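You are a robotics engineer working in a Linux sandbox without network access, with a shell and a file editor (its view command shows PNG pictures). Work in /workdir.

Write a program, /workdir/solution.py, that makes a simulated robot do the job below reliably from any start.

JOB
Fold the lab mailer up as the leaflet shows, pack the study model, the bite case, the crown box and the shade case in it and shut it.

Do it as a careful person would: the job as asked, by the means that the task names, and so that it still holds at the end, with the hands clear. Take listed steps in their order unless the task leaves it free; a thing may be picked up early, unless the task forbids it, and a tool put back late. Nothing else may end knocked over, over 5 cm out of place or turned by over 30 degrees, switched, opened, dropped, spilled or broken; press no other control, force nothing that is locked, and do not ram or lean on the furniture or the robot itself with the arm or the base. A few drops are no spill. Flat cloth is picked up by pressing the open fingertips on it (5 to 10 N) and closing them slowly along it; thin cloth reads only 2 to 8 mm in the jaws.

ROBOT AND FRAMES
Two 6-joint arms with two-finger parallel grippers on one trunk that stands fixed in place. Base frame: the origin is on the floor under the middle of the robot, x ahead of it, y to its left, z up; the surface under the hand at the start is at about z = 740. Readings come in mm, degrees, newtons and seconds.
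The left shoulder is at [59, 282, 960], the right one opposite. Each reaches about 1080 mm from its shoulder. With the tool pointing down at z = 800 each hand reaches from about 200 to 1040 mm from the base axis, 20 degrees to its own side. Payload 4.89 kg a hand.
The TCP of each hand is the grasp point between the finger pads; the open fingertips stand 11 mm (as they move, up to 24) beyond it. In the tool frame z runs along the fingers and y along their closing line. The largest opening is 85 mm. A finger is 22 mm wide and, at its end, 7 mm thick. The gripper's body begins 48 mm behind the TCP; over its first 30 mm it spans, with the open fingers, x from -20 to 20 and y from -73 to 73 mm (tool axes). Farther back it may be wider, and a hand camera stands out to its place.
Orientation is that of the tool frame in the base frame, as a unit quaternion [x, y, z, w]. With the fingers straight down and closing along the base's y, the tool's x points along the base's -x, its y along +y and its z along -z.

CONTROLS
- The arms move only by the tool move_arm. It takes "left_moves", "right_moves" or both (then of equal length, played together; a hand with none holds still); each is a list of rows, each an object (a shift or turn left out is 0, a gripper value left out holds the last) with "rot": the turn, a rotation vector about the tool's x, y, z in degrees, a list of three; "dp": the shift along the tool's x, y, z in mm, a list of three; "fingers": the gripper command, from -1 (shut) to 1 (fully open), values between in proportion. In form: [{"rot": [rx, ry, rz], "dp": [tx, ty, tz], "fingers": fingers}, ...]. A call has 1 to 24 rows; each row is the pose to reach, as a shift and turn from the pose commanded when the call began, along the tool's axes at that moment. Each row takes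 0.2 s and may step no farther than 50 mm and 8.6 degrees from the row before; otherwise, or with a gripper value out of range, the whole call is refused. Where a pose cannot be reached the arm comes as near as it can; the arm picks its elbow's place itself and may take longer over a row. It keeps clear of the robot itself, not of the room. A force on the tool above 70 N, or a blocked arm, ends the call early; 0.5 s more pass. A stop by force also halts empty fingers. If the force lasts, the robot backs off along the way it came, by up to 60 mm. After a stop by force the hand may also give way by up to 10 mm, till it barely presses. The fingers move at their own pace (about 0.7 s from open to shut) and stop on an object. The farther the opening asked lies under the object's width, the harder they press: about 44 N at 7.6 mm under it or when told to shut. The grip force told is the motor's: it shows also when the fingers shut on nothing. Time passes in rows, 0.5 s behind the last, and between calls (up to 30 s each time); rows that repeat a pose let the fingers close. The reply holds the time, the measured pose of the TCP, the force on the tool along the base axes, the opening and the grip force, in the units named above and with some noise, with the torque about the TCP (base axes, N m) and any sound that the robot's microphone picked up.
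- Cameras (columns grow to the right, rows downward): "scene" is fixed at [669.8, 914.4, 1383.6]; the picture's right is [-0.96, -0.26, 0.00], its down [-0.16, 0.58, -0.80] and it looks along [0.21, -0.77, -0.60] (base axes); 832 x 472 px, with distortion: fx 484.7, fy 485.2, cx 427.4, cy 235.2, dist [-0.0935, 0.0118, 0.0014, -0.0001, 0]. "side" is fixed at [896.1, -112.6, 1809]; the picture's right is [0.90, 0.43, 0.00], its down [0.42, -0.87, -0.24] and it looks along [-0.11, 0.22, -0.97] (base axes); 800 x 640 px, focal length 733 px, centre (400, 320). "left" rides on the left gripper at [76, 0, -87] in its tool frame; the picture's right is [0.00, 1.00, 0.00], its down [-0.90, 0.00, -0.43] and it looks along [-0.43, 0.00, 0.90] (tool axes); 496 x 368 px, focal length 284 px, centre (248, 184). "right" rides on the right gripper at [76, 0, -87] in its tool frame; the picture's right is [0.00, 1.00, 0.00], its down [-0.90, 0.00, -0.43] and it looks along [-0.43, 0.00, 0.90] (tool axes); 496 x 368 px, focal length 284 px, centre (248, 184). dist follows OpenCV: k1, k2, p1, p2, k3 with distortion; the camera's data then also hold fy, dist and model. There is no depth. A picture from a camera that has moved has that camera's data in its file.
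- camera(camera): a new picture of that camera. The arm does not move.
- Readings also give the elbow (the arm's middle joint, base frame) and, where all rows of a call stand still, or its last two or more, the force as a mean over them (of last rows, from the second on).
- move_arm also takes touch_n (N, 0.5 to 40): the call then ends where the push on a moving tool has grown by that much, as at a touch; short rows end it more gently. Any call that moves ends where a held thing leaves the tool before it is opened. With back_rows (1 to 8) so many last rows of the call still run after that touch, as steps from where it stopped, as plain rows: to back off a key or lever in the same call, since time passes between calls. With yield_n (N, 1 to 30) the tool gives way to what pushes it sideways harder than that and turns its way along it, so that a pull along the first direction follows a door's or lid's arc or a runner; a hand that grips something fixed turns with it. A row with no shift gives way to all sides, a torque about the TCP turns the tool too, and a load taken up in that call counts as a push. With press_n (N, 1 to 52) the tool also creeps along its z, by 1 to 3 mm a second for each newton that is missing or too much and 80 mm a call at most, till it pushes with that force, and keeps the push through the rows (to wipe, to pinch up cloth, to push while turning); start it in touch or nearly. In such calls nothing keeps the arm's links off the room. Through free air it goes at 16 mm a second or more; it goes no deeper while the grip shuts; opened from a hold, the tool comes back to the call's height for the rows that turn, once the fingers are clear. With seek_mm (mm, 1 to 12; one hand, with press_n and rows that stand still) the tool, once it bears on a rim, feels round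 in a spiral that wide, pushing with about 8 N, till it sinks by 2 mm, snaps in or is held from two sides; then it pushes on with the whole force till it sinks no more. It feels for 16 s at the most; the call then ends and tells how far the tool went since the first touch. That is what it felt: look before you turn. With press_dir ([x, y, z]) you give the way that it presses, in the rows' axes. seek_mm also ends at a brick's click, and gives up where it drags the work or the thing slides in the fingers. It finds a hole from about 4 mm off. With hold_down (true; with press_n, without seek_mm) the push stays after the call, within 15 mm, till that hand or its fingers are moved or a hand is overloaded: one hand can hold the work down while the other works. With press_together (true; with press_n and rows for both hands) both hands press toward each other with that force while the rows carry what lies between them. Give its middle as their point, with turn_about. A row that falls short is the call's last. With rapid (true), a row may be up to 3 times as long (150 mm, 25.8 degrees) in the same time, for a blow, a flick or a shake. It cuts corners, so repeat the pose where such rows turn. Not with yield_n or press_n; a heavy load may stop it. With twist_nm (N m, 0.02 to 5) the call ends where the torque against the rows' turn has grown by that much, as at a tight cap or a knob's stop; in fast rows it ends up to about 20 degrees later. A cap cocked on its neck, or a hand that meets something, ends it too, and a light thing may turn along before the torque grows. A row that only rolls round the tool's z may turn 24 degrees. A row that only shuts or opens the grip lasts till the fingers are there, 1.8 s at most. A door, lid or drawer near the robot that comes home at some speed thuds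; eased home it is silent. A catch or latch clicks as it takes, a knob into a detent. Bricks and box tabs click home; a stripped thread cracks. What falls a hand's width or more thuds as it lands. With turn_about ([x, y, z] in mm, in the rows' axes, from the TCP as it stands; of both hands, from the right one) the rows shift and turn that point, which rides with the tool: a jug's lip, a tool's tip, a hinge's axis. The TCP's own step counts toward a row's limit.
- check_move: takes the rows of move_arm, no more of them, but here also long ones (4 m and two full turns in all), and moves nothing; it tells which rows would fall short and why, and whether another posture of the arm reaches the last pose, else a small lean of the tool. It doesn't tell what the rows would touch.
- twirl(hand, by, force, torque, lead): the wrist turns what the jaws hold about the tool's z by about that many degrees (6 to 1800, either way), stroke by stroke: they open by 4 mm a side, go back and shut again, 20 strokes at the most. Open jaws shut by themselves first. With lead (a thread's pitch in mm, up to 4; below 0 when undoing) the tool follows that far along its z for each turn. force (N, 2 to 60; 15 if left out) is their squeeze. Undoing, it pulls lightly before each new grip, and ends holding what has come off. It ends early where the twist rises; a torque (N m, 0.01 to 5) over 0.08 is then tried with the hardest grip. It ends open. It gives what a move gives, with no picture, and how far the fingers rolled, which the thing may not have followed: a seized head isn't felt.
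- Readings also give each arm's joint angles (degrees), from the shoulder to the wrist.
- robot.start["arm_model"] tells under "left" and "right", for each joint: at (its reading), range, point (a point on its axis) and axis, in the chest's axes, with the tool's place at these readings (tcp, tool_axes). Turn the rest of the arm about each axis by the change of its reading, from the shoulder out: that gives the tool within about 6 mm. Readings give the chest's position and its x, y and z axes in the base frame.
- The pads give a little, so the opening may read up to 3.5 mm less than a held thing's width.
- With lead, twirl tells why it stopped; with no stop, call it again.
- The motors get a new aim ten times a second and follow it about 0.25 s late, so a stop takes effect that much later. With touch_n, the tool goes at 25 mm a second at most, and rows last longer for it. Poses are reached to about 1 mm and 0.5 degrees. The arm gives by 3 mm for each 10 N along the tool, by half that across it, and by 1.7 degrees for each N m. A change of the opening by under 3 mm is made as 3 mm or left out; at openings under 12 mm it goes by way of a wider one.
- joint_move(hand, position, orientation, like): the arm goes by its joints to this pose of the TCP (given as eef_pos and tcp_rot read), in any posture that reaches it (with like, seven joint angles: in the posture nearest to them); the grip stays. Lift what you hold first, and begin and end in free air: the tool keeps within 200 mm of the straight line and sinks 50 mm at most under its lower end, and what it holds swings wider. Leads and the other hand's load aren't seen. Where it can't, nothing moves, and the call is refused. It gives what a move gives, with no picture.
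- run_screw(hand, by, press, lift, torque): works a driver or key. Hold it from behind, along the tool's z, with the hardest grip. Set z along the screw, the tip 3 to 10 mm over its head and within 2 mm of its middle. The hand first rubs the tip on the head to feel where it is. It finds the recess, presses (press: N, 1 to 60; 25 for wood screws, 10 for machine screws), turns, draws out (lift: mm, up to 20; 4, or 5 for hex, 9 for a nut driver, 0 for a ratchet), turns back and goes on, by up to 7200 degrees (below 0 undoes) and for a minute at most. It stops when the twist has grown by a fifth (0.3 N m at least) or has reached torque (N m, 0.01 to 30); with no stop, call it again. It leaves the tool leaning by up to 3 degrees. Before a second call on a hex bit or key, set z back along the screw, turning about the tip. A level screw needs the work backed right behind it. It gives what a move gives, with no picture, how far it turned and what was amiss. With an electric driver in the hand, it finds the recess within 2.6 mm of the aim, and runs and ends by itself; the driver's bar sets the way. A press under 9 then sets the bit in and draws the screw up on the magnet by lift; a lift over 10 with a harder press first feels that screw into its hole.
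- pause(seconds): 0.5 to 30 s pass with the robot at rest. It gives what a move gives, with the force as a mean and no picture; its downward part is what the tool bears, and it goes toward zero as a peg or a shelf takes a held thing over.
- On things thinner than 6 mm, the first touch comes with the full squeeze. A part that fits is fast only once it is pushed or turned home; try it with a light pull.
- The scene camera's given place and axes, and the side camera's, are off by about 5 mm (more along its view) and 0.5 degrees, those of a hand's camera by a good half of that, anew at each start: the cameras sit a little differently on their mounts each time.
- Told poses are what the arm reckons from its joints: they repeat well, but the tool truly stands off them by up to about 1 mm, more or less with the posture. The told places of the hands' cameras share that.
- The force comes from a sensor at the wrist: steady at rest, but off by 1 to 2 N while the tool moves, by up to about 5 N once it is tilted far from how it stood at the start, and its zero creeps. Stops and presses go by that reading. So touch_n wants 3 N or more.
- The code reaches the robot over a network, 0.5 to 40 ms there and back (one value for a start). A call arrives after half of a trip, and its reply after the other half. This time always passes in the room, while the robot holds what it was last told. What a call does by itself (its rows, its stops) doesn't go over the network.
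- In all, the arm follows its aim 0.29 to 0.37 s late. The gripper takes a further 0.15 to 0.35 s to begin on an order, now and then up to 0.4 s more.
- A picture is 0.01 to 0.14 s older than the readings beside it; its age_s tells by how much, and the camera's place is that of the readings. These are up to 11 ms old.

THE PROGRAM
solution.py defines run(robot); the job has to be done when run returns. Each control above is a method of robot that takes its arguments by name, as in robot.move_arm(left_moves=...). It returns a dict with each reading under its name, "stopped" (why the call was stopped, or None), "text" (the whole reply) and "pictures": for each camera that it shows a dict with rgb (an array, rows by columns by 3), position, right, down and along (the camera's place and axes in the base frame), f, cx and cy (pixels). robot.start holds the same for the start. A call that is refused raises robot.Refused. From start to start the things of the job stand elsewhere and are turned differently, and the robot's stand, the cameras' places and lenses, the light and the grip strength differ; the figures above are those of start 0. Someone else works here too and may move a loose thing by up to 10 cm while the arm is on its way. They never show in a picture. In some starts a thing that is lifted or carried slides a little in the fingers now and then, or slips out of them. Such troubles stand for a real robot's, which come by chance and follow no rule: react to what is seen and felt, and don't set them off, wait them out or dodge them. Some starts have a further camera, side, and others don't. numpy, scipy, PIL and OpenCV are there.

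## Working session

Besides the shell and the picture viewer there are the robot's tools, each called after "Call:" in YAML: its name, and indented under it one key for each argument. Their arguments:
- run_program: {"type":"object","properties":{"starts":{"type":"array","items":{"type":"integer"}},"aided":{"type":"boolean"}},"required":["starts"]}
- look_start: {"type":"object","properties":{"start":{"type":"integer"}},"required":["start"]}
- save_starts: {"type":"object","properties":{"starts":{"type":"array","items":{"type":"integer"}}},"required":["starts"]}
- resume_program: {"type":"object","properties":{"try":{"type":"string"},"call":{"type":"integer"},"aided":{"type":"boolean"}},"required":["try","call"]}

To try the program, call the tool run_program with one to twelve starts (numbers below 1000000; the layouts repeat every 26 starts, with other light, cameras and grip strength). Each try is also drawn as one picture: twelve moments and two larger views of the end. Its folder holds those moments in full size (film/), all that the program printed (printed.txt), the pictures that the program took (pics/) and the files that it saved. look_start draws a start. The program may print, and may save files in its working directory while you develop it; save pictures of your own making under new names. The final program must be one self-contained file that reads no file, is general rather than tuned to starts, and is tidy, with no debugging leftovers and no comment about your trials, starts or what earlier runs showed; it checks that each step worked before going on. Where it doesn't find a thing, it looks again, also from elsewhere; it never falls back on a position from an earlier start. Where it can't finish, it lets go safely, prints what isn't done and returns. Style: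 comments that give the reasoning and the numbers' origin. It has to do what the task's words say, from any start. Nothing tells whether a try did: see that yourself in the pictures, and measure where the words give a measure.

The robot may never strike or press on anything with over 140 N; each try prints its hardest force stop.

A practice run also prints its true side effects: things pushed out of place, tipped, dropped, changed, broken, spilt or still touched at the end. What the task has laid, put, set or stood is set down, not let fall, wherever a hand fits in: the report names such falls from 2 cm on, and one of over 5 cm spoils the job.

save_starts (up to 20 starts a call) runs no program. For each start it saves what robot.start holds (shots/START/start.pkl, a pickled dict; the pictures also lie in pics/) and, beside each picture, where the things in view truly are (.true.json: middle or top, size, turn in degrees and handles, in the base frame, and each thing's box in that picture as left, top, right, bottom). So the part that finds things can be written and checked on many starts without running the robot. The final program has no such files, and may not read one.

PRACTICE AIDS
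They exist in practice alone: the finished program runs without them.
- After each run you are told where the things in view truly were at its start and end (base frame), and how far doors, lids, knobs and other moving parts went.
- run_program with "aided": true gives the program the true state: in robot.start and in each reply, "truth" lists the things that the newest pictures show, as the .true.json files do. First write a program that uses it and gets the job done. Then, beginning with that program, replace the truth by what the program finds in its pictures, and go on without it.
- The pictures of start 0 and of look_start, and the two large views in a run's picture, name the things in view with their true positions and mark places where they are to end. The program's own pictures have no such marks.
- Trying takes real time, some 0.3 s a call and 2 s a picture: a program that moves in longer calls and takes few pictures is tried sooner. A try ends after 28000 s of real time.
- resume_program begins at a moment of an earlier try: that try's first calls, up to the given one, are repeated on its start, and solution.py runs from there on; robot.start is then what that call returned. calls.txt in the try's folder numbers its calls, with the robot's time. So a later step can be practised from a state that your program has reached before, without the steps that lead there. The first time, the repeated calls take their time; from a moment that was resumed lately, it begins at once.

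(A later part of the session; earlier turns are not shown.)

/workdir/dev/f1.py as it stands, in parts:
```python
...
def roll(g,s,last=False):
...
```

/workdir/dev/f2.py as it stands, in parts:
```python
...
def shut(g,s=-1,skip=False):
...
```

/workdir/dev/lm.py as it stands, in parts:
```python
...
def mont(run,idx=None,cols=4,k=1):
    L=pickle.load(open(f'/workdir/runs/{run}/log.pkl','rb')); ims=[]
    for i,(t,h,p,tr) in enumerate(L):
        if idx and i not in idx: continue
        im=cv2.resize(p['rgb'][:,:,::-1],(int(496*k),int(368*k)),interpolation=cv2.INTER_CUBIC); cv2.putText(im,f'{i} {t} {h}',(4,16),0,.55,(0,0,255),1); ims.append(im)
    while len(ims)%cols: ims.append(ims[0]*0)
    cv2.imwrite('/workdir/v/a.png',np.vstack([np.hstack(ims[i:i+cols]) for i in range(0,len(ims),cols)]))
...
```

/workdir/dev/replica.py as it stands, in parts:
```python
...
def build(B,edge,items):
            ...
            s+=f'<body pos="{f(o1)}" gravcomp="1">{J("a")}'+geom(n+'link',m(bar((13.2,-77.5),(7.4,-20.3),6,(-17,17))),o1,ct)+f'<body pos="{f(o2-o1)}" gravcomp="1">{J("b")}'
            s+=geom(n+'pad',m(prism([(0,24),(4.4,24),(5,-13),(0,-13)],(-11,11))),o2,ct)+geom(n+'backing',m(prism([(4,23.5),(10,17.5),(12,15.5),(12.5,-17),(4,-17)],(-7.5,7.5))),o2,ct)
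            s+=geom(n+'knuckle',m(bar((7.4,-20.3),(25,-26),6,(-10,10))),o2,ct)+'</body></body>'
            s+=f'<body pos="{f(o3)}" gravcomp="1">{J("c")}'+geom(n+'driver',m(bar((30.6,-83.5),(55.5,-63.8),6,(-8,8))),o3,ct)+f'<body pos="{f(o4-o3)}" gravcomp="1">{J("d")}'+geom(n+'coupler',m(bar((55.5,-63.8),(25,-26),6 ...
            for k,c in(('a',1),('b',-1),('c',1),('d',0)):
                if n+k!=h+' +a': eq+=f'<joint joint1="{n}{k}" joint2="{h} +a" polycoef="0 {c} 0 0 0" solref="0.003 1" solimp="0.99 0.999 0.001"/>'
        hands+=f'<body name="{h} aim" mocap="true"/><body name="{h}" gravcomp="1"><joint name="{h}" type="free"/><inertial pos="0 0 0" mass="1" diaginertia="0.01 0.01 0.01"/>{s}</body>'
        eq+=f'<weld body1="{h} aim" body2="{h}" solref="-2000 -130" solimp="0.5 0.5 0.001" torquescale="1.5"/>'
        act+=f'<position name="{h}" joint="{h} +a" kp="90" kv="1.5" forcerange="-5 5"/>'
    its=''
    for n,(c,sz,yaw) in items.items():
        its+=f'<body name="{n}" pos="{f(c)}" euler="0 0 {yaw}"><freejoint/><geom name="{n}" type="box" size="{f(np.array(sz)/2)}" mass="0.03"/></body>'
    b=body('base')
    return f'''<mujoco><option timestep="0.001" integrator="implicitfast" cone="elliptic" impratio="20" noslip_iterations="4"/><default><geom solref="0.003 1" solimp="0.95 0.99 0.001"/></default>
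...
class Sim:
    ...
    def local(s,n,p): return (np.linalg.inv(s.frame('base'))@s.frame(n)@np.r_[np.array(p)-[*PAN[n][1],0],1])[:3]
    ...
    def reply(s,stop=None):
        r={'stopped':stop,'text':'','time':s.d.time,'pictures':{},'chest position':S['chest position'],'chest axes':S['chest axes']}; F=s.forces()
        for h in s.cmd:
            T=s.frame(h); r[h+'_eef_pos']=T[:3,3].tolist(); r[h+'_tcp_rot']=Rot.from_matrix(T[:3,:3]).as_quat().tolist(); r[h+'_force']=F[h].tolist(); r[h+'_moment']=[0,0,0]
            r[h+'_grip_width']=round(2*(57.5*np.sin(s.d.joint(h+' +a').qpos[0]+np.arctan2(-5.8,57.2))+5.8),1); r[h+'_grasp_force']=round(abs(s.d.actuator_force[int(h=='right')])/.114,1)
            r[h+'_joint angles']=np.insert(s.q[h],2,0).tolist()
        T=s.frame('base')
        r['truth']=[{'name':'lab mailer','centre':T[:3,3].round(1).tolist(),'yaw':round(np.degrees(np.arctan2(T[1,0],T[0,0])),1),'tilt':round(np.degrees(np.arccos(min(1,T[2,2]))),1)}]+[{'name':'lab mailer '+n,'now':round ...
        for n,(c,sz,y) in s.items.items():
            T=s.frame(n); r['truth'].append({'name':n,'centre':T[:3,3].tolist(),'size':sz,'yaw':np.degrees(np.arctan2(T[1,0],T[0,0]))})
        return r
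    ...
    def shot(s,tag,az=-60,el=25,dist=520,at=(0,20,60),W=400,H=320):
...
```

```bash
mkdir -p /workdir/src; cd /workdir; cat > src/a_geo.py <<'E'
import re

import cv2
import numpy as np
from scipy.spatial.transform import Rotation

X, Y, UP = np.eye(3)
HANDS = ("left", "right")
TABLE = 740.0


class Trouble(Exception):
    """A step has not worked."""


# ------------------------------------------------------------------ geometry

def cos(a):
    return np.cos(np.radians(a))


def sin(a):
    return np.sin(np.radians(a))


def unit(v):
    v = np.asarray(v, float)
    return v / np.linalg.norm(v, axis=-1, keepdims=True)


def wrap(a, period=360):
    return (a + period / 2) % period - period / 2


def span(a, b, step):
    return np.linspace(a, b, int(np.ceil(abs(b - a) / step)) + 1)


def turn(axis, a):
    return cv2.Rodrigues(np.radians(a) * np.asarray(axis, float))[0]


def pose(p, R=np.eye(3)):
    T = np.eye(4)
    T[:3, :3], T[:3, 3] = R, p
    return T


def shift(T, d):
    return pose(T[:3, 3] + d, T[:3, :3])


def apply(T, points):
    return np.asarray(points, float) @ T[:3, :3].T + T[:3, 3]


def lying(p, z=TABLE):
    """The frame of a thing that lies at p = (x, y, yaw)."""
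    return pose([p[0], p[1], z], turn(UP, p[2]))


def axes(z, x):
    """The orientation with this z axis whose x axis is nearest to x."""
    z = unit(z)
    x = unit(x - z * (np.asarray(x) @ z))
    return np.stack([x, np.cross(z, x), z], 1)


def apart(A, B):
    """Distance and angle between two poses."""
    angle = Rotation.from_matrix(A[:3, :3].T @ B[:3, :3]).magnitude()
    return np.array([np.linalg.norm(A[:3, 3] - B[:3, 3]), np.degrees(angle)])


def between(A, B, t):
    r = Rotation.from_matrix(A[:3, :3].T @ B[:3, :3]).as_rotvec(degrees=True)
    return pose(A[:3, 3] * (1 - t) + B[:3, 3] * t, A[:3, :3] @ turn(r, t))


def sides(polygon):
    polygon = np.asarray(polygon, float)
    return zip(polygon, np.roll(polygon, -1, 0))


def dots(a, b, step):
    """Points about a step apart on the line from a to b, clear of its ends."""
    n = max(1, round(np.linalg.norm(b - a) / step))
    return a + (b - a) * (np.arange(n)[:, None] + 0.5) / n


def reach(opening):
    """How far the fingertips stand beyond the TCP: they swing on links of 57.5 mm."""
    return np.sqrt(57.5 ** 2 - (opening / 2 - 5.8) ** 2) - 33.2


# ---------------------------------------------------------------- the mailer
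# Box frame: origin on the table under the middle of the base, x along the base, the front wall at
# -y, the lid at +y. Side -1 is the left hand's. The measures are those of the flat blank, taken
# from pictures of it. A crease counts 0 degrees when flat and 90 when shut.

HALF_CARD = 1.4
SIDE = {-1: "left", 1: "right"}


def cut_blank():
    """Panels as name: (parent, point on the crease, axis of the crease, convex outline)."""
    def rect(x0, x1, y0, y1):
        return np.array([(x0, y0), (x1, y0), (x1, y1), (x0, y1)])

    tuck = [(82.5, 227), (82.5, 262), (79, 274), (71, 281), (60, 283)]
    ear = np.array([(95, 58.5), (144, 58.5), (148.5, 62.5), (148.5, 99.5), (122.5, 114), (95, 116)])
    wing = np.array([(87, 120), (100, 122), (110, 128), (120, 139), (130, 152), (139.5, 168),
                     (139.5, 204), (87, 222)])
    panels = {
        "base": (None, (0, 0), X, rect(-98.3, 98.3, -56.5, 56.5)),
        "front wall": ("base", (0, -56.5), -X, rect(-95, 95, -117.4, -56.5)),
        "back wall": ("base", (0, 56.5), X, rect(-95, 95, 56.5, 117.4)),
        "lid": ("back wall", (0, 117.4), X, rect(-87, 87, 117.4, 227)),
        "tuck flap": ("lid", (0, 227), X, np.array(tuck + [(-x, y) for x, y in tuck[::-1]])),
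    }
    for s, side in SIDE.items():
        for name, parent, x, outline in (
                ("front ear", "front wall", 95, ear * (1, -1)),
                ("back ear", "back wall", 95, ear),
                ("lid wing", "lid", 87, wing),
                ("outer wall", "base", 98.3, rect(98.3, 159.3, -56.5, 56.5)),
                ("wall top", f"{side} outer wall", 159.3, rect(159.3, 166.1, -52.5, 52.5)),
                ("inner wall", f"{side} wall top", 166.1,
                 np.array([(166.1, -52.5), (225.3, -49.5), (225.3, 49.5), (166.1, 52.5)]))):
            panels[f"{side} {name}"] = (parent, (s * x, 0), -s * Y, outline * (s, 1))
    return panels


PANELS = cut_blank()
FLAT = dict.fromkeys(PANELS, 0.0)


def rim_marks():
    """Marks along all panels' sides: panel, place, outward normal, and the crease there, if any."""
    names, marks = list(PANELS), []
    for i, (name, (_, _, _, outline)) in enumerate(PANELS.items()):
        for a, b in sides(outline):
            normal = unit([b[1] - a[1], a[0] - b[0], 0])
            normal *= np.sign(normal[:2] @ (a - outline.mean(0)))
            crease = -1
            for j, (other, (parent, point, axis, _)) in enumerate(PANELS.items()):
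                across = axis[1::-1]
                if parent and name in (other, parent) and max(abs((np.array([a, b]) - point) @ across)) < 0.1:
                    crease = j
            # The thumb notch takes the middle of the front wall's rim.
            marks += [(i, (*p, 0), normal, crease) for p in dots(a, b, 5)
                      if names[i] != "front wall" or abs(p[0]) > 12]
    return [np.array(column) for column in zip(*marks)]


RIM_PANEL, RIM_PLACE, RIM_NORMAL, RIM_CREASE = rim_marks()


def panel_frames(state):
    """Where each panel stands; state holds x, y, yaw and the creases' angles by panel name."""
    frames = {None: lying([state["x"], state["y"], state["yaw"]], TABLE + HALF_CARD)}
    for name, (parent, point, axis, _) in PANELS.items():
        R, p = turn(axis, state[name]), np.array([*point, 0])
        frames[name] = frames[parent] @ pose(p - R @ p, R)
    return np.array([frames[name] for name in PANELS])


def behind_card(frames, eye, points):
    """Which points a panel hides from the eye."""
    hidden = np.zeros(len(points), bool)
    for T, (_, _, _, outline) in zip(frames, PANELS.values()):
        e, q = (eye - T[:3, 3]) @ T[:3, :3], (points - T[:3, 3]) @ T[:3, :3]
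        through = np.flatnonzero(q[:, 2] * np.sign(e[2]) < -HALF_CARD - 0.3)
        hit = e[:2] + (q[through, :2] - e[:2]) * (e[2] / (e[2] - q[through, 2:]))
        side = np.array([(hit - a) @ (b - a)[::-1].__mul__((1, -1)) for a, b in sides(outline)])
        hidden[through] |= (side > 0).all(0) | (side < 0).all(0)
    return hidden
E
cat > src/b_see.py <<'E'


# -------------------------------------------------------------------- seeing

class Camera:
    """What is learnt about a hand camera: how it sits off its told place, and its white."""

    def __init__(self):
        self.error = np.zeros(6)
        self.white = None


class Picture:
    def __init__(self, shot, camera, tool, opening):
        self.camera, self.tool = camera, tool
        self.told = pose(shot["position"], np.stack([shot["right"], shot["down"], shot["along"]], 1))
        self.f = shot["f"]
        self.centre = np.array([shot["cx"], shot["cy"]]) - 0.5
        self.raw = cv2.GaussianBlur(shot["rgb"].astype("f4"), (0, 0), 0.7)
        # The hand's own fingers, from pad to knuckle to body, with a margin for the camera's error.
        self.free = np.ones(self.raw.shape[:2], "u1")
        y, z = opening / 2, reach(opening)
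        finger = [(13, y - 3, z + 3), (13, y + 14, z + 3), (20, y + 36, z - 44), (20, y - 3, z - 35),
                  (22, 73, -55), (22, y - 20, -48)]
        for s in (1, -1):
            corners = self.project(apply(tool, [(i * a, s * b, c) for a, b, c in finger for i in (1, -1)]))
            cv2.fillConvexPoly(self.free, cv2.convexHull(corners.astype("i4")), 0)
        self.free = cv2.erode(self.free, np.ones((7, 7)), borderValue=0)

    @property
    def rgb(self):
        """Colours on a scale where the flat card is (1, 1, 1)."""
        white = self.camera.white
        return self.raw / np.float32(np.percentile(self.raw, 95) if white is None else white)

    @property
    def frame(self):
        return self.told @ pose(self.camera.error[:3], turn(self.camera.error[3:], 1))

    def project(self, points):
        T = self.frame
        q = (points - T[:3, 3]) @ T[:3, :3]
        return self.f * q[..., :2] / np.maximum(q[..., 2:], 1) + self.centre

    def onto_level(self, pixel, z):
        T = self.frame
        ray = T[:3, :3] @ [*(pixel - self.centre), self.f]
        return T[:3, 3] + ray * (z - T[2, 3]) / ray[2]

    def shows(self, pixels):
        return sample(self.free, pixels, 0) > 0


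def sample(image, pixels, outside=None):
    """The image's values at (column, row) positions."""
    grid = pixels.reshape(len(pixels), -1, 2).astype("f4")
    border = cv2.BORDER_REPLICATE if outside is None else cv2.BORDER_CONSTANT
    values = cv2.remap(image, grid, None, cv2.INTER_LINEAR, borderMode=border, borderValue=outside or 0)
    return values.reshape(pixels.shape[:-1] + image.shape[2:])


class CardView:
    """The mailer's rims that a picture should show in a given state, and how they look there.

    Faces that look up are lit and end in a step down in red. Upright faces are about as dark as
    the table, but their cut edge is a line of brown flutes, a valley in blue.
    """

    def __init__(self, picture, state):
        self.picture, self.image = picture, picture.rgb
        frames, eye = panel_frames(state), picture.frame[:3, 3]
        T = frames[RIM_PANEL]
        bend = np.where(RIM_CREASE < 0, 0, np.array([state[name] for name in PANELS])[RIM_CREASE])
        place = np.einsum("nij,nj->ni", T[:, :3, :3], RIM_PLACE) + T[:, :3, 3]
        out, face = np.einsum("nij,nj->ni", T[:, :3, :3], RIM_NORMAL), T[:, :3, 2]
        sight = unit(eye - place)
        near = np.sign((face * sight).sum(1))
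        lit = (near * face[:, 2] > 0.6) & (abs((face * sight).sum(1)) > 0.25)
        # A lit face is followed along its own rim, a cut edge along its middle. The outside of a
        # crease stands half a card beyond its axis.
        offset = HALF_CARD * ((near * lit)[:, None] * UP + (RIM_CREASE >= 0)[:, None] * RIM_NORMAL)
        self.local = RIM_PLACE + offset
        place = place + np.einsum("nij,nj->ni", T[:, :3, :3], offset)
        pixel = picture.project(place)
        run = picture.project(place + np.cross(out, face)) - pixel
        across = unit(run[:, ::-1] * (1, -1) + 1e-9)
        across *= np.sign(((picture.project(place + out) - pixel) * across).sum(1, keepdims=True))
        band = 2 * HALF_CARD * abs(((picture.project(place + face) - pixel) * across).sum(1))
        cut = (RIM_CREASE < 0) & ((out * sight).sum(1) > 0) & (band > 1.3)
        use = (lit & ((RIM_CREASE < 0) | (bend > 60) & (near < 0)) | cut & ~lit) & picture.shows(pixel)
        use &= np.linalg.norm(run, axis=1) > 0.25
        use &= ~behind_card(frames, eye, place)
        # Slits between neighbouring flaps are too narrow to show a step.
        use &= ~(lit & behind_card(frames, eye, place + 4 * out - 2.5 * HALF_CARD * sight) & (place[:, 2] < TABLE + 6))
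        self.panel, self.local, self.lit = RIM_PANEL[use], self.local[use], lit[use]
        self.across, self.band = across[use], band[use]

    def pixels(self, state):
        T = panel_frames(state)[self.panel]
        return self.picture.project(np.einsum("nij,nj->ni", T[:, :3, :3], self.local) + T[:, :3, 3])

    def contrast(self, pixels):
        """How much the picture looks like each mark's rim at these positions (marks x offsets x 2)."""
        gap = (np.where(self.lit, 0, self.band / 2) + 1.2)[:, None, None] * self.across[:, None]
        inner, middle, outer = (sample(self.image, pixels + k * gap) for k in (-1, 0, 1))
        step = (inner - outer)[..., 0] / (inner[..., 0] + 0.2)
        beside = np.minimum(inner, outer)[..., 2]
        return np.where(self.lit[:, None], step, 1.5 * (beside - middle[..., 2]) / (beside + 0.2))


CLEAR_RIM = 0.08


def find_rims(view, state, radius):
    """Per mark: its pixel, how far across it the rim is found, and how clearly (0 to 1)."""
    pixels = view.pixels(state)
    if not len(pixels):
        return pixels, np.zeros(0), np.zeros(0)
    offsets = np.arange(-radius - 0.5, radius + 0.6, 0.5)
    c = view.contrast(pixels[:, None] + offsets[:, None] * view.across[:, None])
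    peak = (c[:, 1:-1] >= c[:, :-2]) & (c[:, 1:-1] > c[:, 2:])
    merit = peak * np.minimum(c[:, 1:-1], 3 * CLEAR_RIM) / (1 + (offsets[1:-1] / radius) ** 2)
    row, k = np.arange(len(c)), merit.argmax(1) + 1
    before, top, after = c[row, k - 1], c[row, k], c[row, k + 1]
    fine = np.clip(0.25 * (after - before) / np.maximum(2 * top - before - after, 1e-6), -0.25, 0.25)
    return pixels, offsets[k] + fine, peak[row, k - 1] * np.clip(top / CLEAR_RIM - 0.4, 0, 1)


def fit(View, pictures, state, doubt, radii=(8, 5, 3, 2, 2), calibrate=False):
    """Refines the entries of state that doubt names (with their likely errors) until the model's
    rims lie on the pictures'. With calibrate, the cameras' errors are refined along with them."""
    state = dict(state)
    unknown = [(state, key, state[key], doubt[key]) for key in doubt]
    if calibrate:
        # The mounts are off by about 3 mm, more along the view, and by 0.3 degrees.
        for camera in {picture.camera for picture in pictures}:
            unknown += [(camera.error, k, 0, s) for k, s in enumerate((4, 4, 8, 0.5, 0.5, 0.5))]
    for radius in radii:
        rows = [np.diag([1 / s for _, _, _, s in unknown])]
        misses = [np.array([(first - store[key]) / s for store, key, first, s in unknown])]
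        for picture in pictures:
            view = View(picture, state)
            pixels, offset, clear = find_rims(view, state, radius)
            slopes = []
            for store, key, _, _ in unknown:
                store[key] += 0.01
                slopes.append(((view.pixels(state) - pixels) * view.across).sum(1) / 0.01)
                store[key] -= 0.01
            rows.append(np.transpose(slopes) * clear[:, None])
            misses.append(offset * clear)
        A, b, step = np.concatenate(rows), np.concatenate(misses), np.zeros(len(unknown))
        # Least squares, reweighted so that marks that caught a wrong edge drop out.
        for scale in np.geomspace(radius, max(0.6, radius / 4), 6):
            weight = 1 / (1 + ((b - A @ step) / scale) ** 2)
            weight[:len(unknown)] = 1
            step = np.linalg.lstsq(A * weight[:, None], b * weight, rcond=None)[0]
        for (store, key, _, _), change in zip(unknown, step):
            store[key] += change
    return state


def agreement(View, pictures, state, radius=1.5):
    """Per mark in view: its part, and how well the pictures confirm it (0 to 1)."""
    views = [View(picture, state) for picture in pictures]
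    return (np.concatenate([view.panel for view in views]),
            np.concatenate([find_rims(view, state, radius)[2] for view in views]))


POSE = ("x", "y", "yaw")


def place_of(state):
    return np.array([state[key] for key in POSE])


def search_card(pictures, state):
    """The likeliest places of the mailer, as folded as state says, anywhere on the table.

    The lit rims of its lowest or its widest level are matched against a plan of the pictures.
    """
    step, origin, size = 3.0, np.array([420.0, -350.0]), 360
    frames = panel_frames({**state, "x": 0, "y": 0, "yaw": 0})[RIM_PANEL]
    place = np.einsum("nij,nj->ni", frames[:, :3, :3], RIM_PLACE) + frames[:, :3, 3]
    out = np.einsum("nij,nj->ni", frames[:, :3, :3], RIM_NORMAL)
    use = (RIM_CREASE < 0) & (place[:, 2] < TABLE + 3) & (frames[:, 2, 2] > 0.9)
    place, out = place[use], out[use]
    grid = np.dstack([*np.meshgrid(*(origin[:, None] + step * np.arange(size))), np.full((size, size), TABLE + 2.8)])
    slopes, count = np.zeros((2, size, size), "f4"), np.zeros((size, size), "f4")
    for picture in pictures:
        pixels = picture.project(grid)
        red = cv2.GaussianBlur(sample(picture.rgb[..., 0], pixels), (0, 0), 1)
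        seen = cv2.erode(picture.shows(pixels).astype("u1"), np.ones((5, 5)))
        slope = np.array(np.gradient(red)[::-1])
        slopes += seen * slope / (np.hypot(*slope) + 0.03)
        count += seen
    slopes = np.array([cv2.GaussianBlur(s / np.maximum(count, 1), (0, 0), 1.2) for s in slopes])
    spectra, found = np.fft.rfft2(slopes), []
    for yaw in range(-180, 180, 2):
        R = turn(UP, yaw)
        column, row = np.round(place @ R.T / step).astype(int).T[:2]
        stencil = np.zeros((2, size, size), "f4")
        stencil[:, row, column] = -(out @ R.T).T[:2]
        match = np.fft.irfft2((spectra * np.fft.rfft2(stencil).conj()).sum(0))
        row, column = np.unravel_index(match.argmax(), match.shape)
        found.append((match.max(), *(origin + step * np.array([column, row])), yaw))
    return {**state, **dict(zip(POSE, max(found)[1:]))}
E
cat > dev/vt.py <<'E'
import sys,pickle,time,glob; import numpy as np
np.set_printoptions(precision=2,suppress=True,linewidth=200)
for f in sorted(glob.glob('/workdir/src/[a-c]_*.py')): exec(compile(open(f).read(),f,'exec'))
MOUNT={'left':[76.75,.5,-87.0],'right':[76.75,-.6,-86.0]}
def mkpic(shot,h,cams,w=85):
    C=np.stack([shot['right'],shot['down'],shot['along']],1); M=axes([-0.43,0,0.90],Y)
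    R=C@M.T; return Picture(shot,cams[h],pose(shot['position']-R@MOUNT[h],R),w)
def load(run):
    cams={h:Camera() for h in HANDS}
    return [(t,h,mkpic(p,h,cams),tr) for t,h,p,tr in pickle.load(open(f'/workdir/runs/{run}/log.pkl','rb'))],cams
def tstate(tr):
    m=tr['lab mailer']; s=dict(FLAT,x=m['centre'][0],y=m['centre'][1],yaw=m['yaw'])
    for n in PANELS:
        if 'lab mailer '+n in tr: s[n]=tr['lab mailer '+n].get('now',0)
    return s
def draw(View,p,state,k=2,tag=''):
    im=cv2.resize(np.clip(p.raw,0,255).astype('u1')[...,::-1],None,fx=k,fy=k,interpolation=cv2.INTER_CUBIC)
    v=View(p,state); px,off,cl=find_rims(v,state,1.5)
    for q,c,l in zip(px,cl,getattr(v,'lit',cl*0+1)): cv2.circle(im,tuple(np.round((q+.5)*k-.5).astype(int)),1,((0,255,0) if l else (255,255,0)) if c>.5 else (0,0,255),-1)
    cs,_=cv2.findContours(cv2.resize(p.free,None,fx=k,fy=k,interpolation=0),cv2.RETR_LIST,1); cv2.drawContours(im,cs,-1,(255,0,255),1)
    cv2.putText(im,tag,(8,20),0,.6,(0,0,255),2); return im
def save(ims,cols=2,out='a'):
    ims=list(ims)
    while len(ims)%cols: ims.append(ims[0]*0)
    cv2.imwrite(f'/workdir/v/{out}.png',np.vstack([np.hstack(ims[i:i+cols]) for i in range(0,len(ims),cols)]))
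FLATRUNS=['036_start6','036_start17','036_start21','036_start24','040_start3','040_start12','040_start20']
D3=dict(x=30,y=30,yaw=10)
E
cat > dev/v1.py <<'E'
exec(open('/workdir/dev/vt.py').read())
ims=[]
for run in FLATRUNS:
    L,cams=load(run); t=time.time()
    s=search_card([l[2] for l in L[:2]],FLAT); t1=time.time()
    print(run,place_of(s),place_of(tstate(L[1][3])),'%.1f'%(t1-t))
    P=[l[2] for l in L[:6]]
    s=fit(CardView,P,s,D3,(12,10,8,5,3,2,2),True)
    print('   ',place_of(s),cams['left'].error,cams['right'].error,[agreement(CardView,[p],s)[1].mean().round(2) for p in P],'%.1f'%(time.time()-t1))
    if run==sys.argv[1]: ims+=[draw(CardView,p,s) for p in P[:4]]
    for t,h,p,tr in L[6:]:
        if t in('moved','placed'):
            s=fit(CardView,[p],search_card([p],FLAT),D3); print('   ',t,place_of(s),place_of(s)-place_of(tstate(tr)),agreement(CardView,[p],s)[1].mean().round(2))
save(ims)
E
python dev/v1.py 040_start3
```

```text
036_start6 [867. 157.  38.] [867. 160.  38.] 0.5
    [866.71 159.37  38.07] [-0.6  -0.25 -1.09  0.03  0.24  0.11] [ 3.32 -3.4  -1.86 -0.09 -0.19 -0.09] [np.float32(0.95), np.float32(0.84), np.float32(0.96), np.float32(0.95), np.float32(0.98), np.float32(0.84)] 0.5
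    moved [744.94 116.39 -23.02] [-1.06 -0.61 -0.02] 0.98
    moved [667.15 258.15 -88.96] [-0.85  0.15  0.04] 0.85
    placed [636.2  258.9  -89.77] [-0.8  -0.1   0.23] 0.79
036_start17 [759.  88. -76.] [754.  88. -76.] 0.4
    [754.19  87.78 -75.74] [-2.22 -2.97 -2.64  0.13 -0.    0.56] [ 1.19  1.07  0.99  0.15 -0.23  0.57] [np.float32(0.93), np.float32(0.98), np.float32(0.96), np.float32(0.97), np.float32(0.97), np.float32(0.94)] 0.9
    moved [662.58 255.94 -90.31] [ 0.58 -0.06 -0.31] 0.85
    placed [633.97 257.69 -90.05] [-0.03 -0.31 -0.05] 0.95
036_start21 [864. 190.  54.] [861. 190.  54.] 0.5
    [861.6  189.96  53.42] [ 0.8  -0.57 -1.04  0.13 -0.25  0.69] [ 2.2  -1.7   5.    0.03  0.31  0.18] [np.float32(0.95), np.float32(0.75), np.float32(0.98), np.float32(0.98), np.float32(0.91), np.float32(0.92)] 0.4
    moved [745.87 118.96 -24.1 ] [-0.13  0.96 -0.1 ] 1.0
    moved [671.26 259.57 -89.26] [ 0.26  1.57 -0.26] 0.92
    placed [638.38 261.34 -90.32] [ 0.38  1.34 -0.32] 0.96
036_start24 [ 789.  157. -134.] [ 784.  154. -134.] 0.3
    [ 784.05  154.24 -133.61] [-0.48 -3.88 -0.68  0.23 -0.37 -0.42] [-1.05 -1.51  1.92 -0.23 -0.02 -0.43] [np.float32(0.91), np.float32(0.92), np.float32(0.9), np.float32(0.98), np.float32(0.92), np.float32(0.93)] 0.8
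    moved [675.98 259.09 -92.01] [-1.02 -0.91 -0.01] 0.9
    placed [640.51 258.15 -89.81] [-0.49 -0.85  0.19] 0.82
040_start3 [ 768.  208. -100.] [ 766.  206. -100.] 0.5
    [765.24 206.22 -99.99] [-0.17 -1.61  7.19  0.11 -0.08  0.12] [ 1.22 -3.52  1.13 -0.17 -0.26 -0.03] [np.float32(0.98), np.float32(0.87), np.float32(0.93), np.float32(0.96), np.float32(0.87), np.float32(0.96)] 0.4
    moved [635.97 259.29 -92.74] [-1.03 -0.71  0.26] 0.92
    placed [599.33 258.86 -89.99] [-1.67 -0.14  0.01] 0.88
040_start12 [810. 244.  32.] [811. 243.  32.] 0.3
    [811.77 243.05  32.17] [-0.8   1.99 -2.84 -0.01  0.   -0.03] [ 1.91  1.74 -0.72  0.12 -0.02  0.1 ] [np.float32(0.97), np.float32(1.0), np.float32(0.96), np.float32(0.94), np.float32(0.99), np.float32(0.98)] 0.4
    moved [712.73 164.43 -20.85] [-0.27  0.43  0.15] 1.0
    moved [633.41 257.82 -88.76] [-0.59 -0.18  0.24] 0.92
    placed [600.68 259.12 -89.8 ] [-0.32  0.12  0.2 ] 0.92
040_start20 [732. 202. -86.] [733. 200. -85.] 0.3
    [732.54 200.21 -84.96] [-0.21 -1.03  0.44 -0.03  0.11  0.25] [-1.69  3.2  -4.33 -0.23  0.03  0.19] [np.float32(0.94), np.float32(0.93), np.float32(0.99), np.float32(0.98), np.float32(0.91), np.float32(1.0)] 0.6
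    moved [635.82 259.53 -87.61] [-0.18 -0.47  0.39] 0.94
    placed [600.98 261.28 -90.29] [-0.02  0.28 -0.29] 0.93
```

View /workdir/v/a.png

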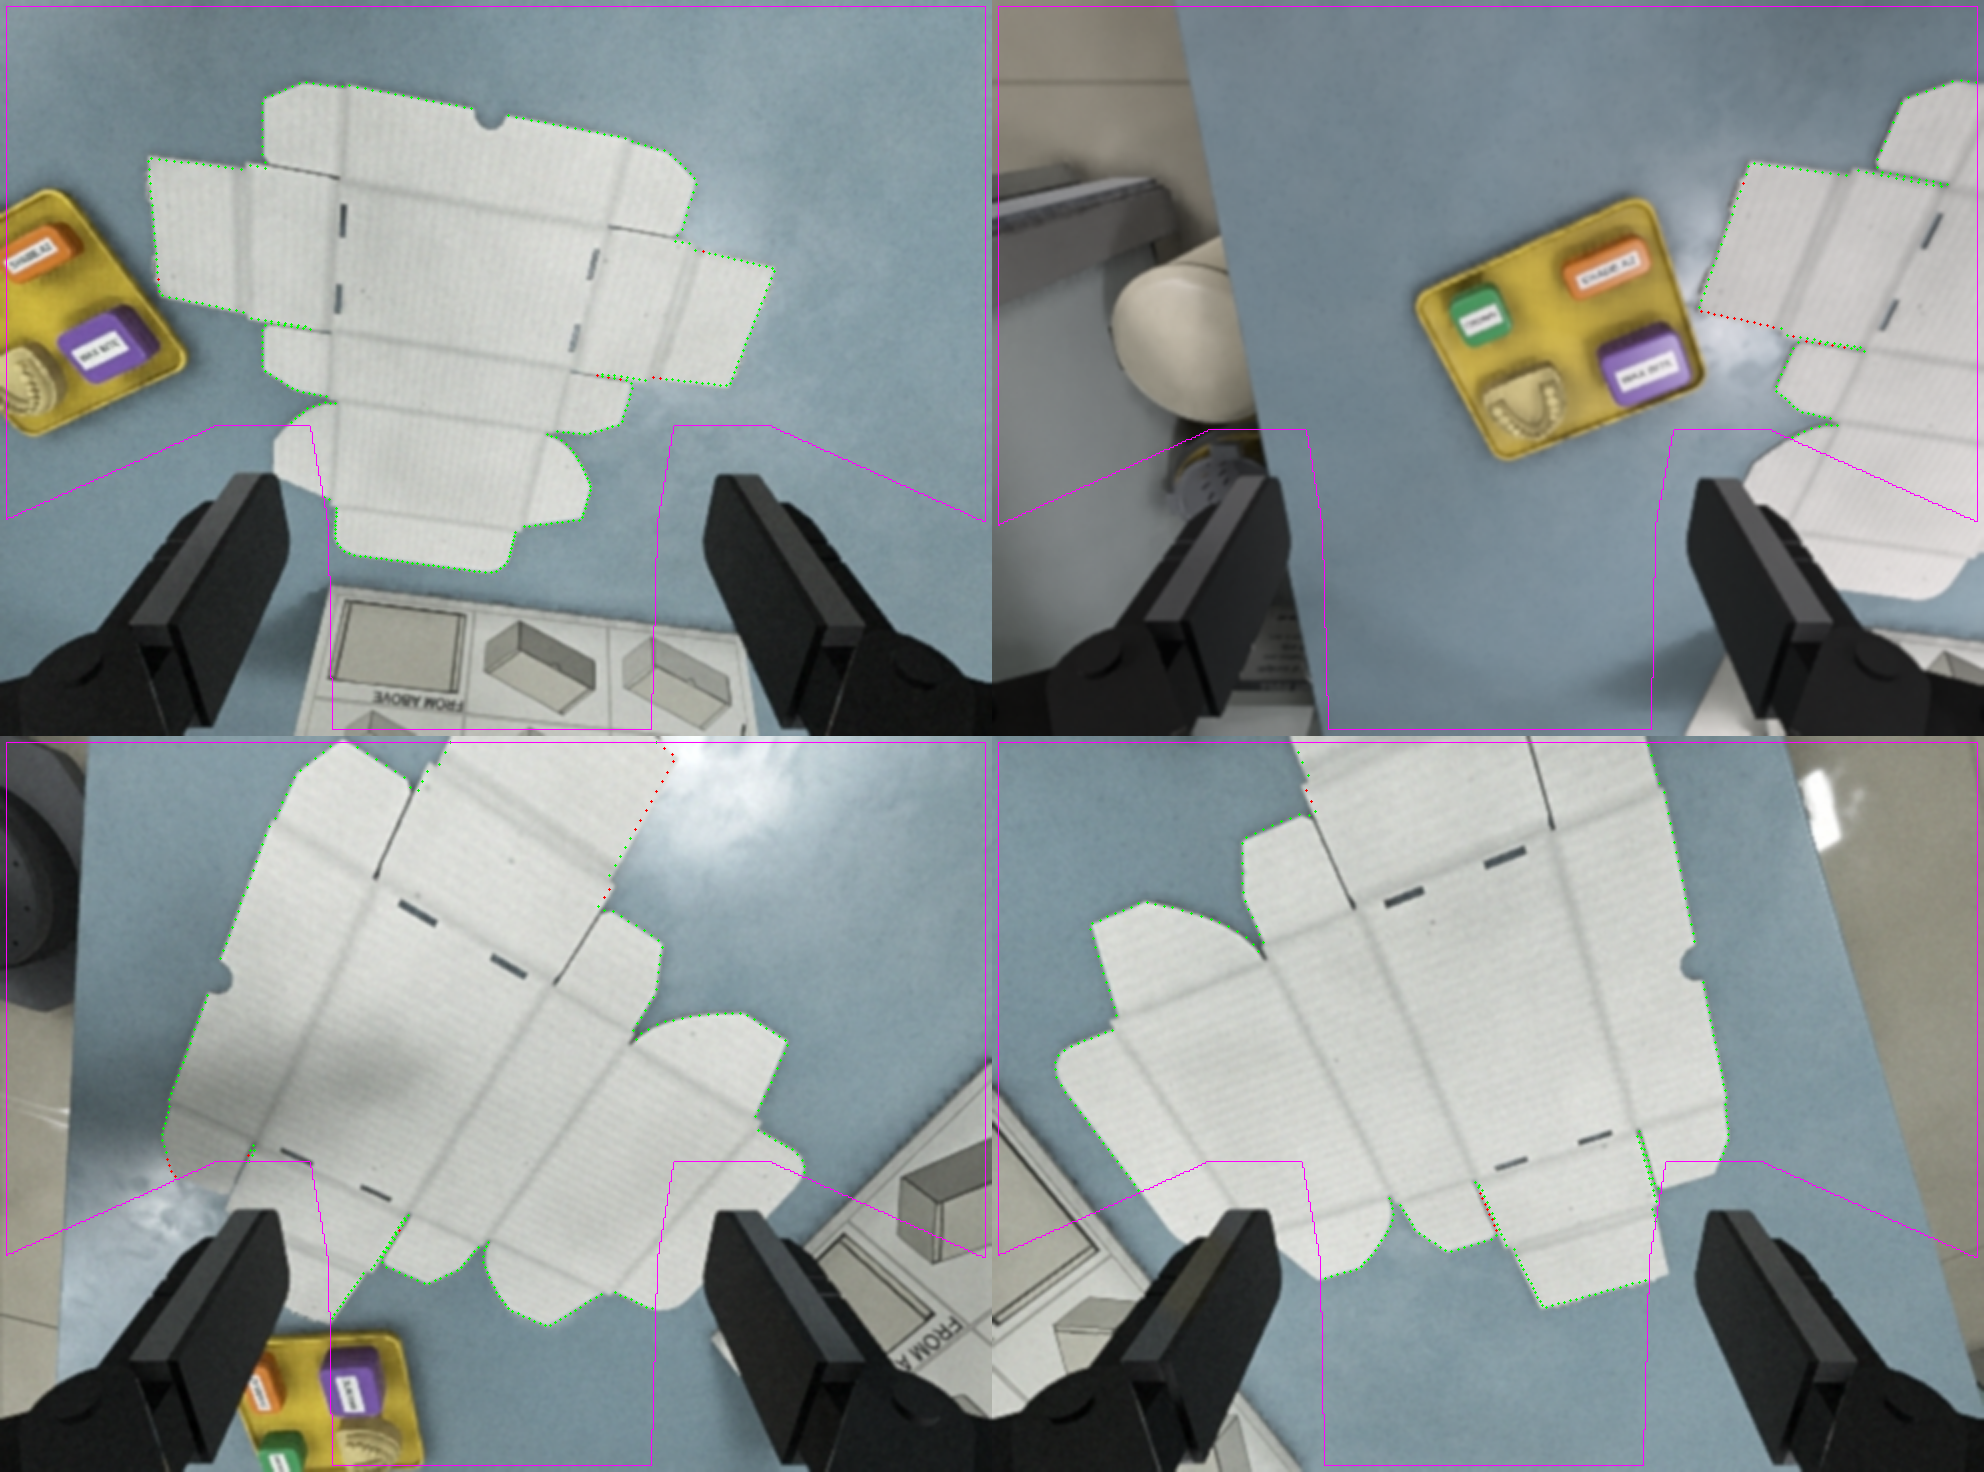

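```bash
cd /workdir; ls src dev/v*.py
```

```text
dev/v1.py
dev/vt.py

src:
a_geo.py
b_see.py
```

```bash
cd /workdir; cat > dev/v2.py <<'E'
exec(open('/workdir/dev/vt.py').read())
ims=[]
def crop(p,c,k=4,r=55):
    q=p.project(np.array(c,float)); M=np.array([[k,0,k*(r-q[0])],[0,k,k*(r-q[1])]],float)
    w=lambda im:cv2.warpAffine(im,M,(2*r*k,2*r*k),flags=cv2.INTER_CUBIC)
    rgb=p.raw; s=(rgb.max(2)-rgb.min(2))/(rgb.max(2)+8)
    return [w(np.clip(rgb,0,255).astype('u1')[...,::-1]),w(cv2.applyColorMap((s*255).astype('u1'),cv2.COLORMAP_TURBO))]
L,_=load('038_start23')
for i in(2,3,4): ims+=crop(L[i][2],L[i][3]['study model']['centre'])
L,_=load('039_start23')
ims+=crop(L[1][2],L[1][3]['study model']['centre'])
ims+=crop(L[8][2],L[8][3]['study model']['centre'])
for r in('036_start17','040_start3','036_start6'):
    L,_=load(r); ims+=crop(L[1][2],L[1][3]['study model']['centre'])
save(ims,4)
E
python dev/v2.py
```

```text
(no output)
```

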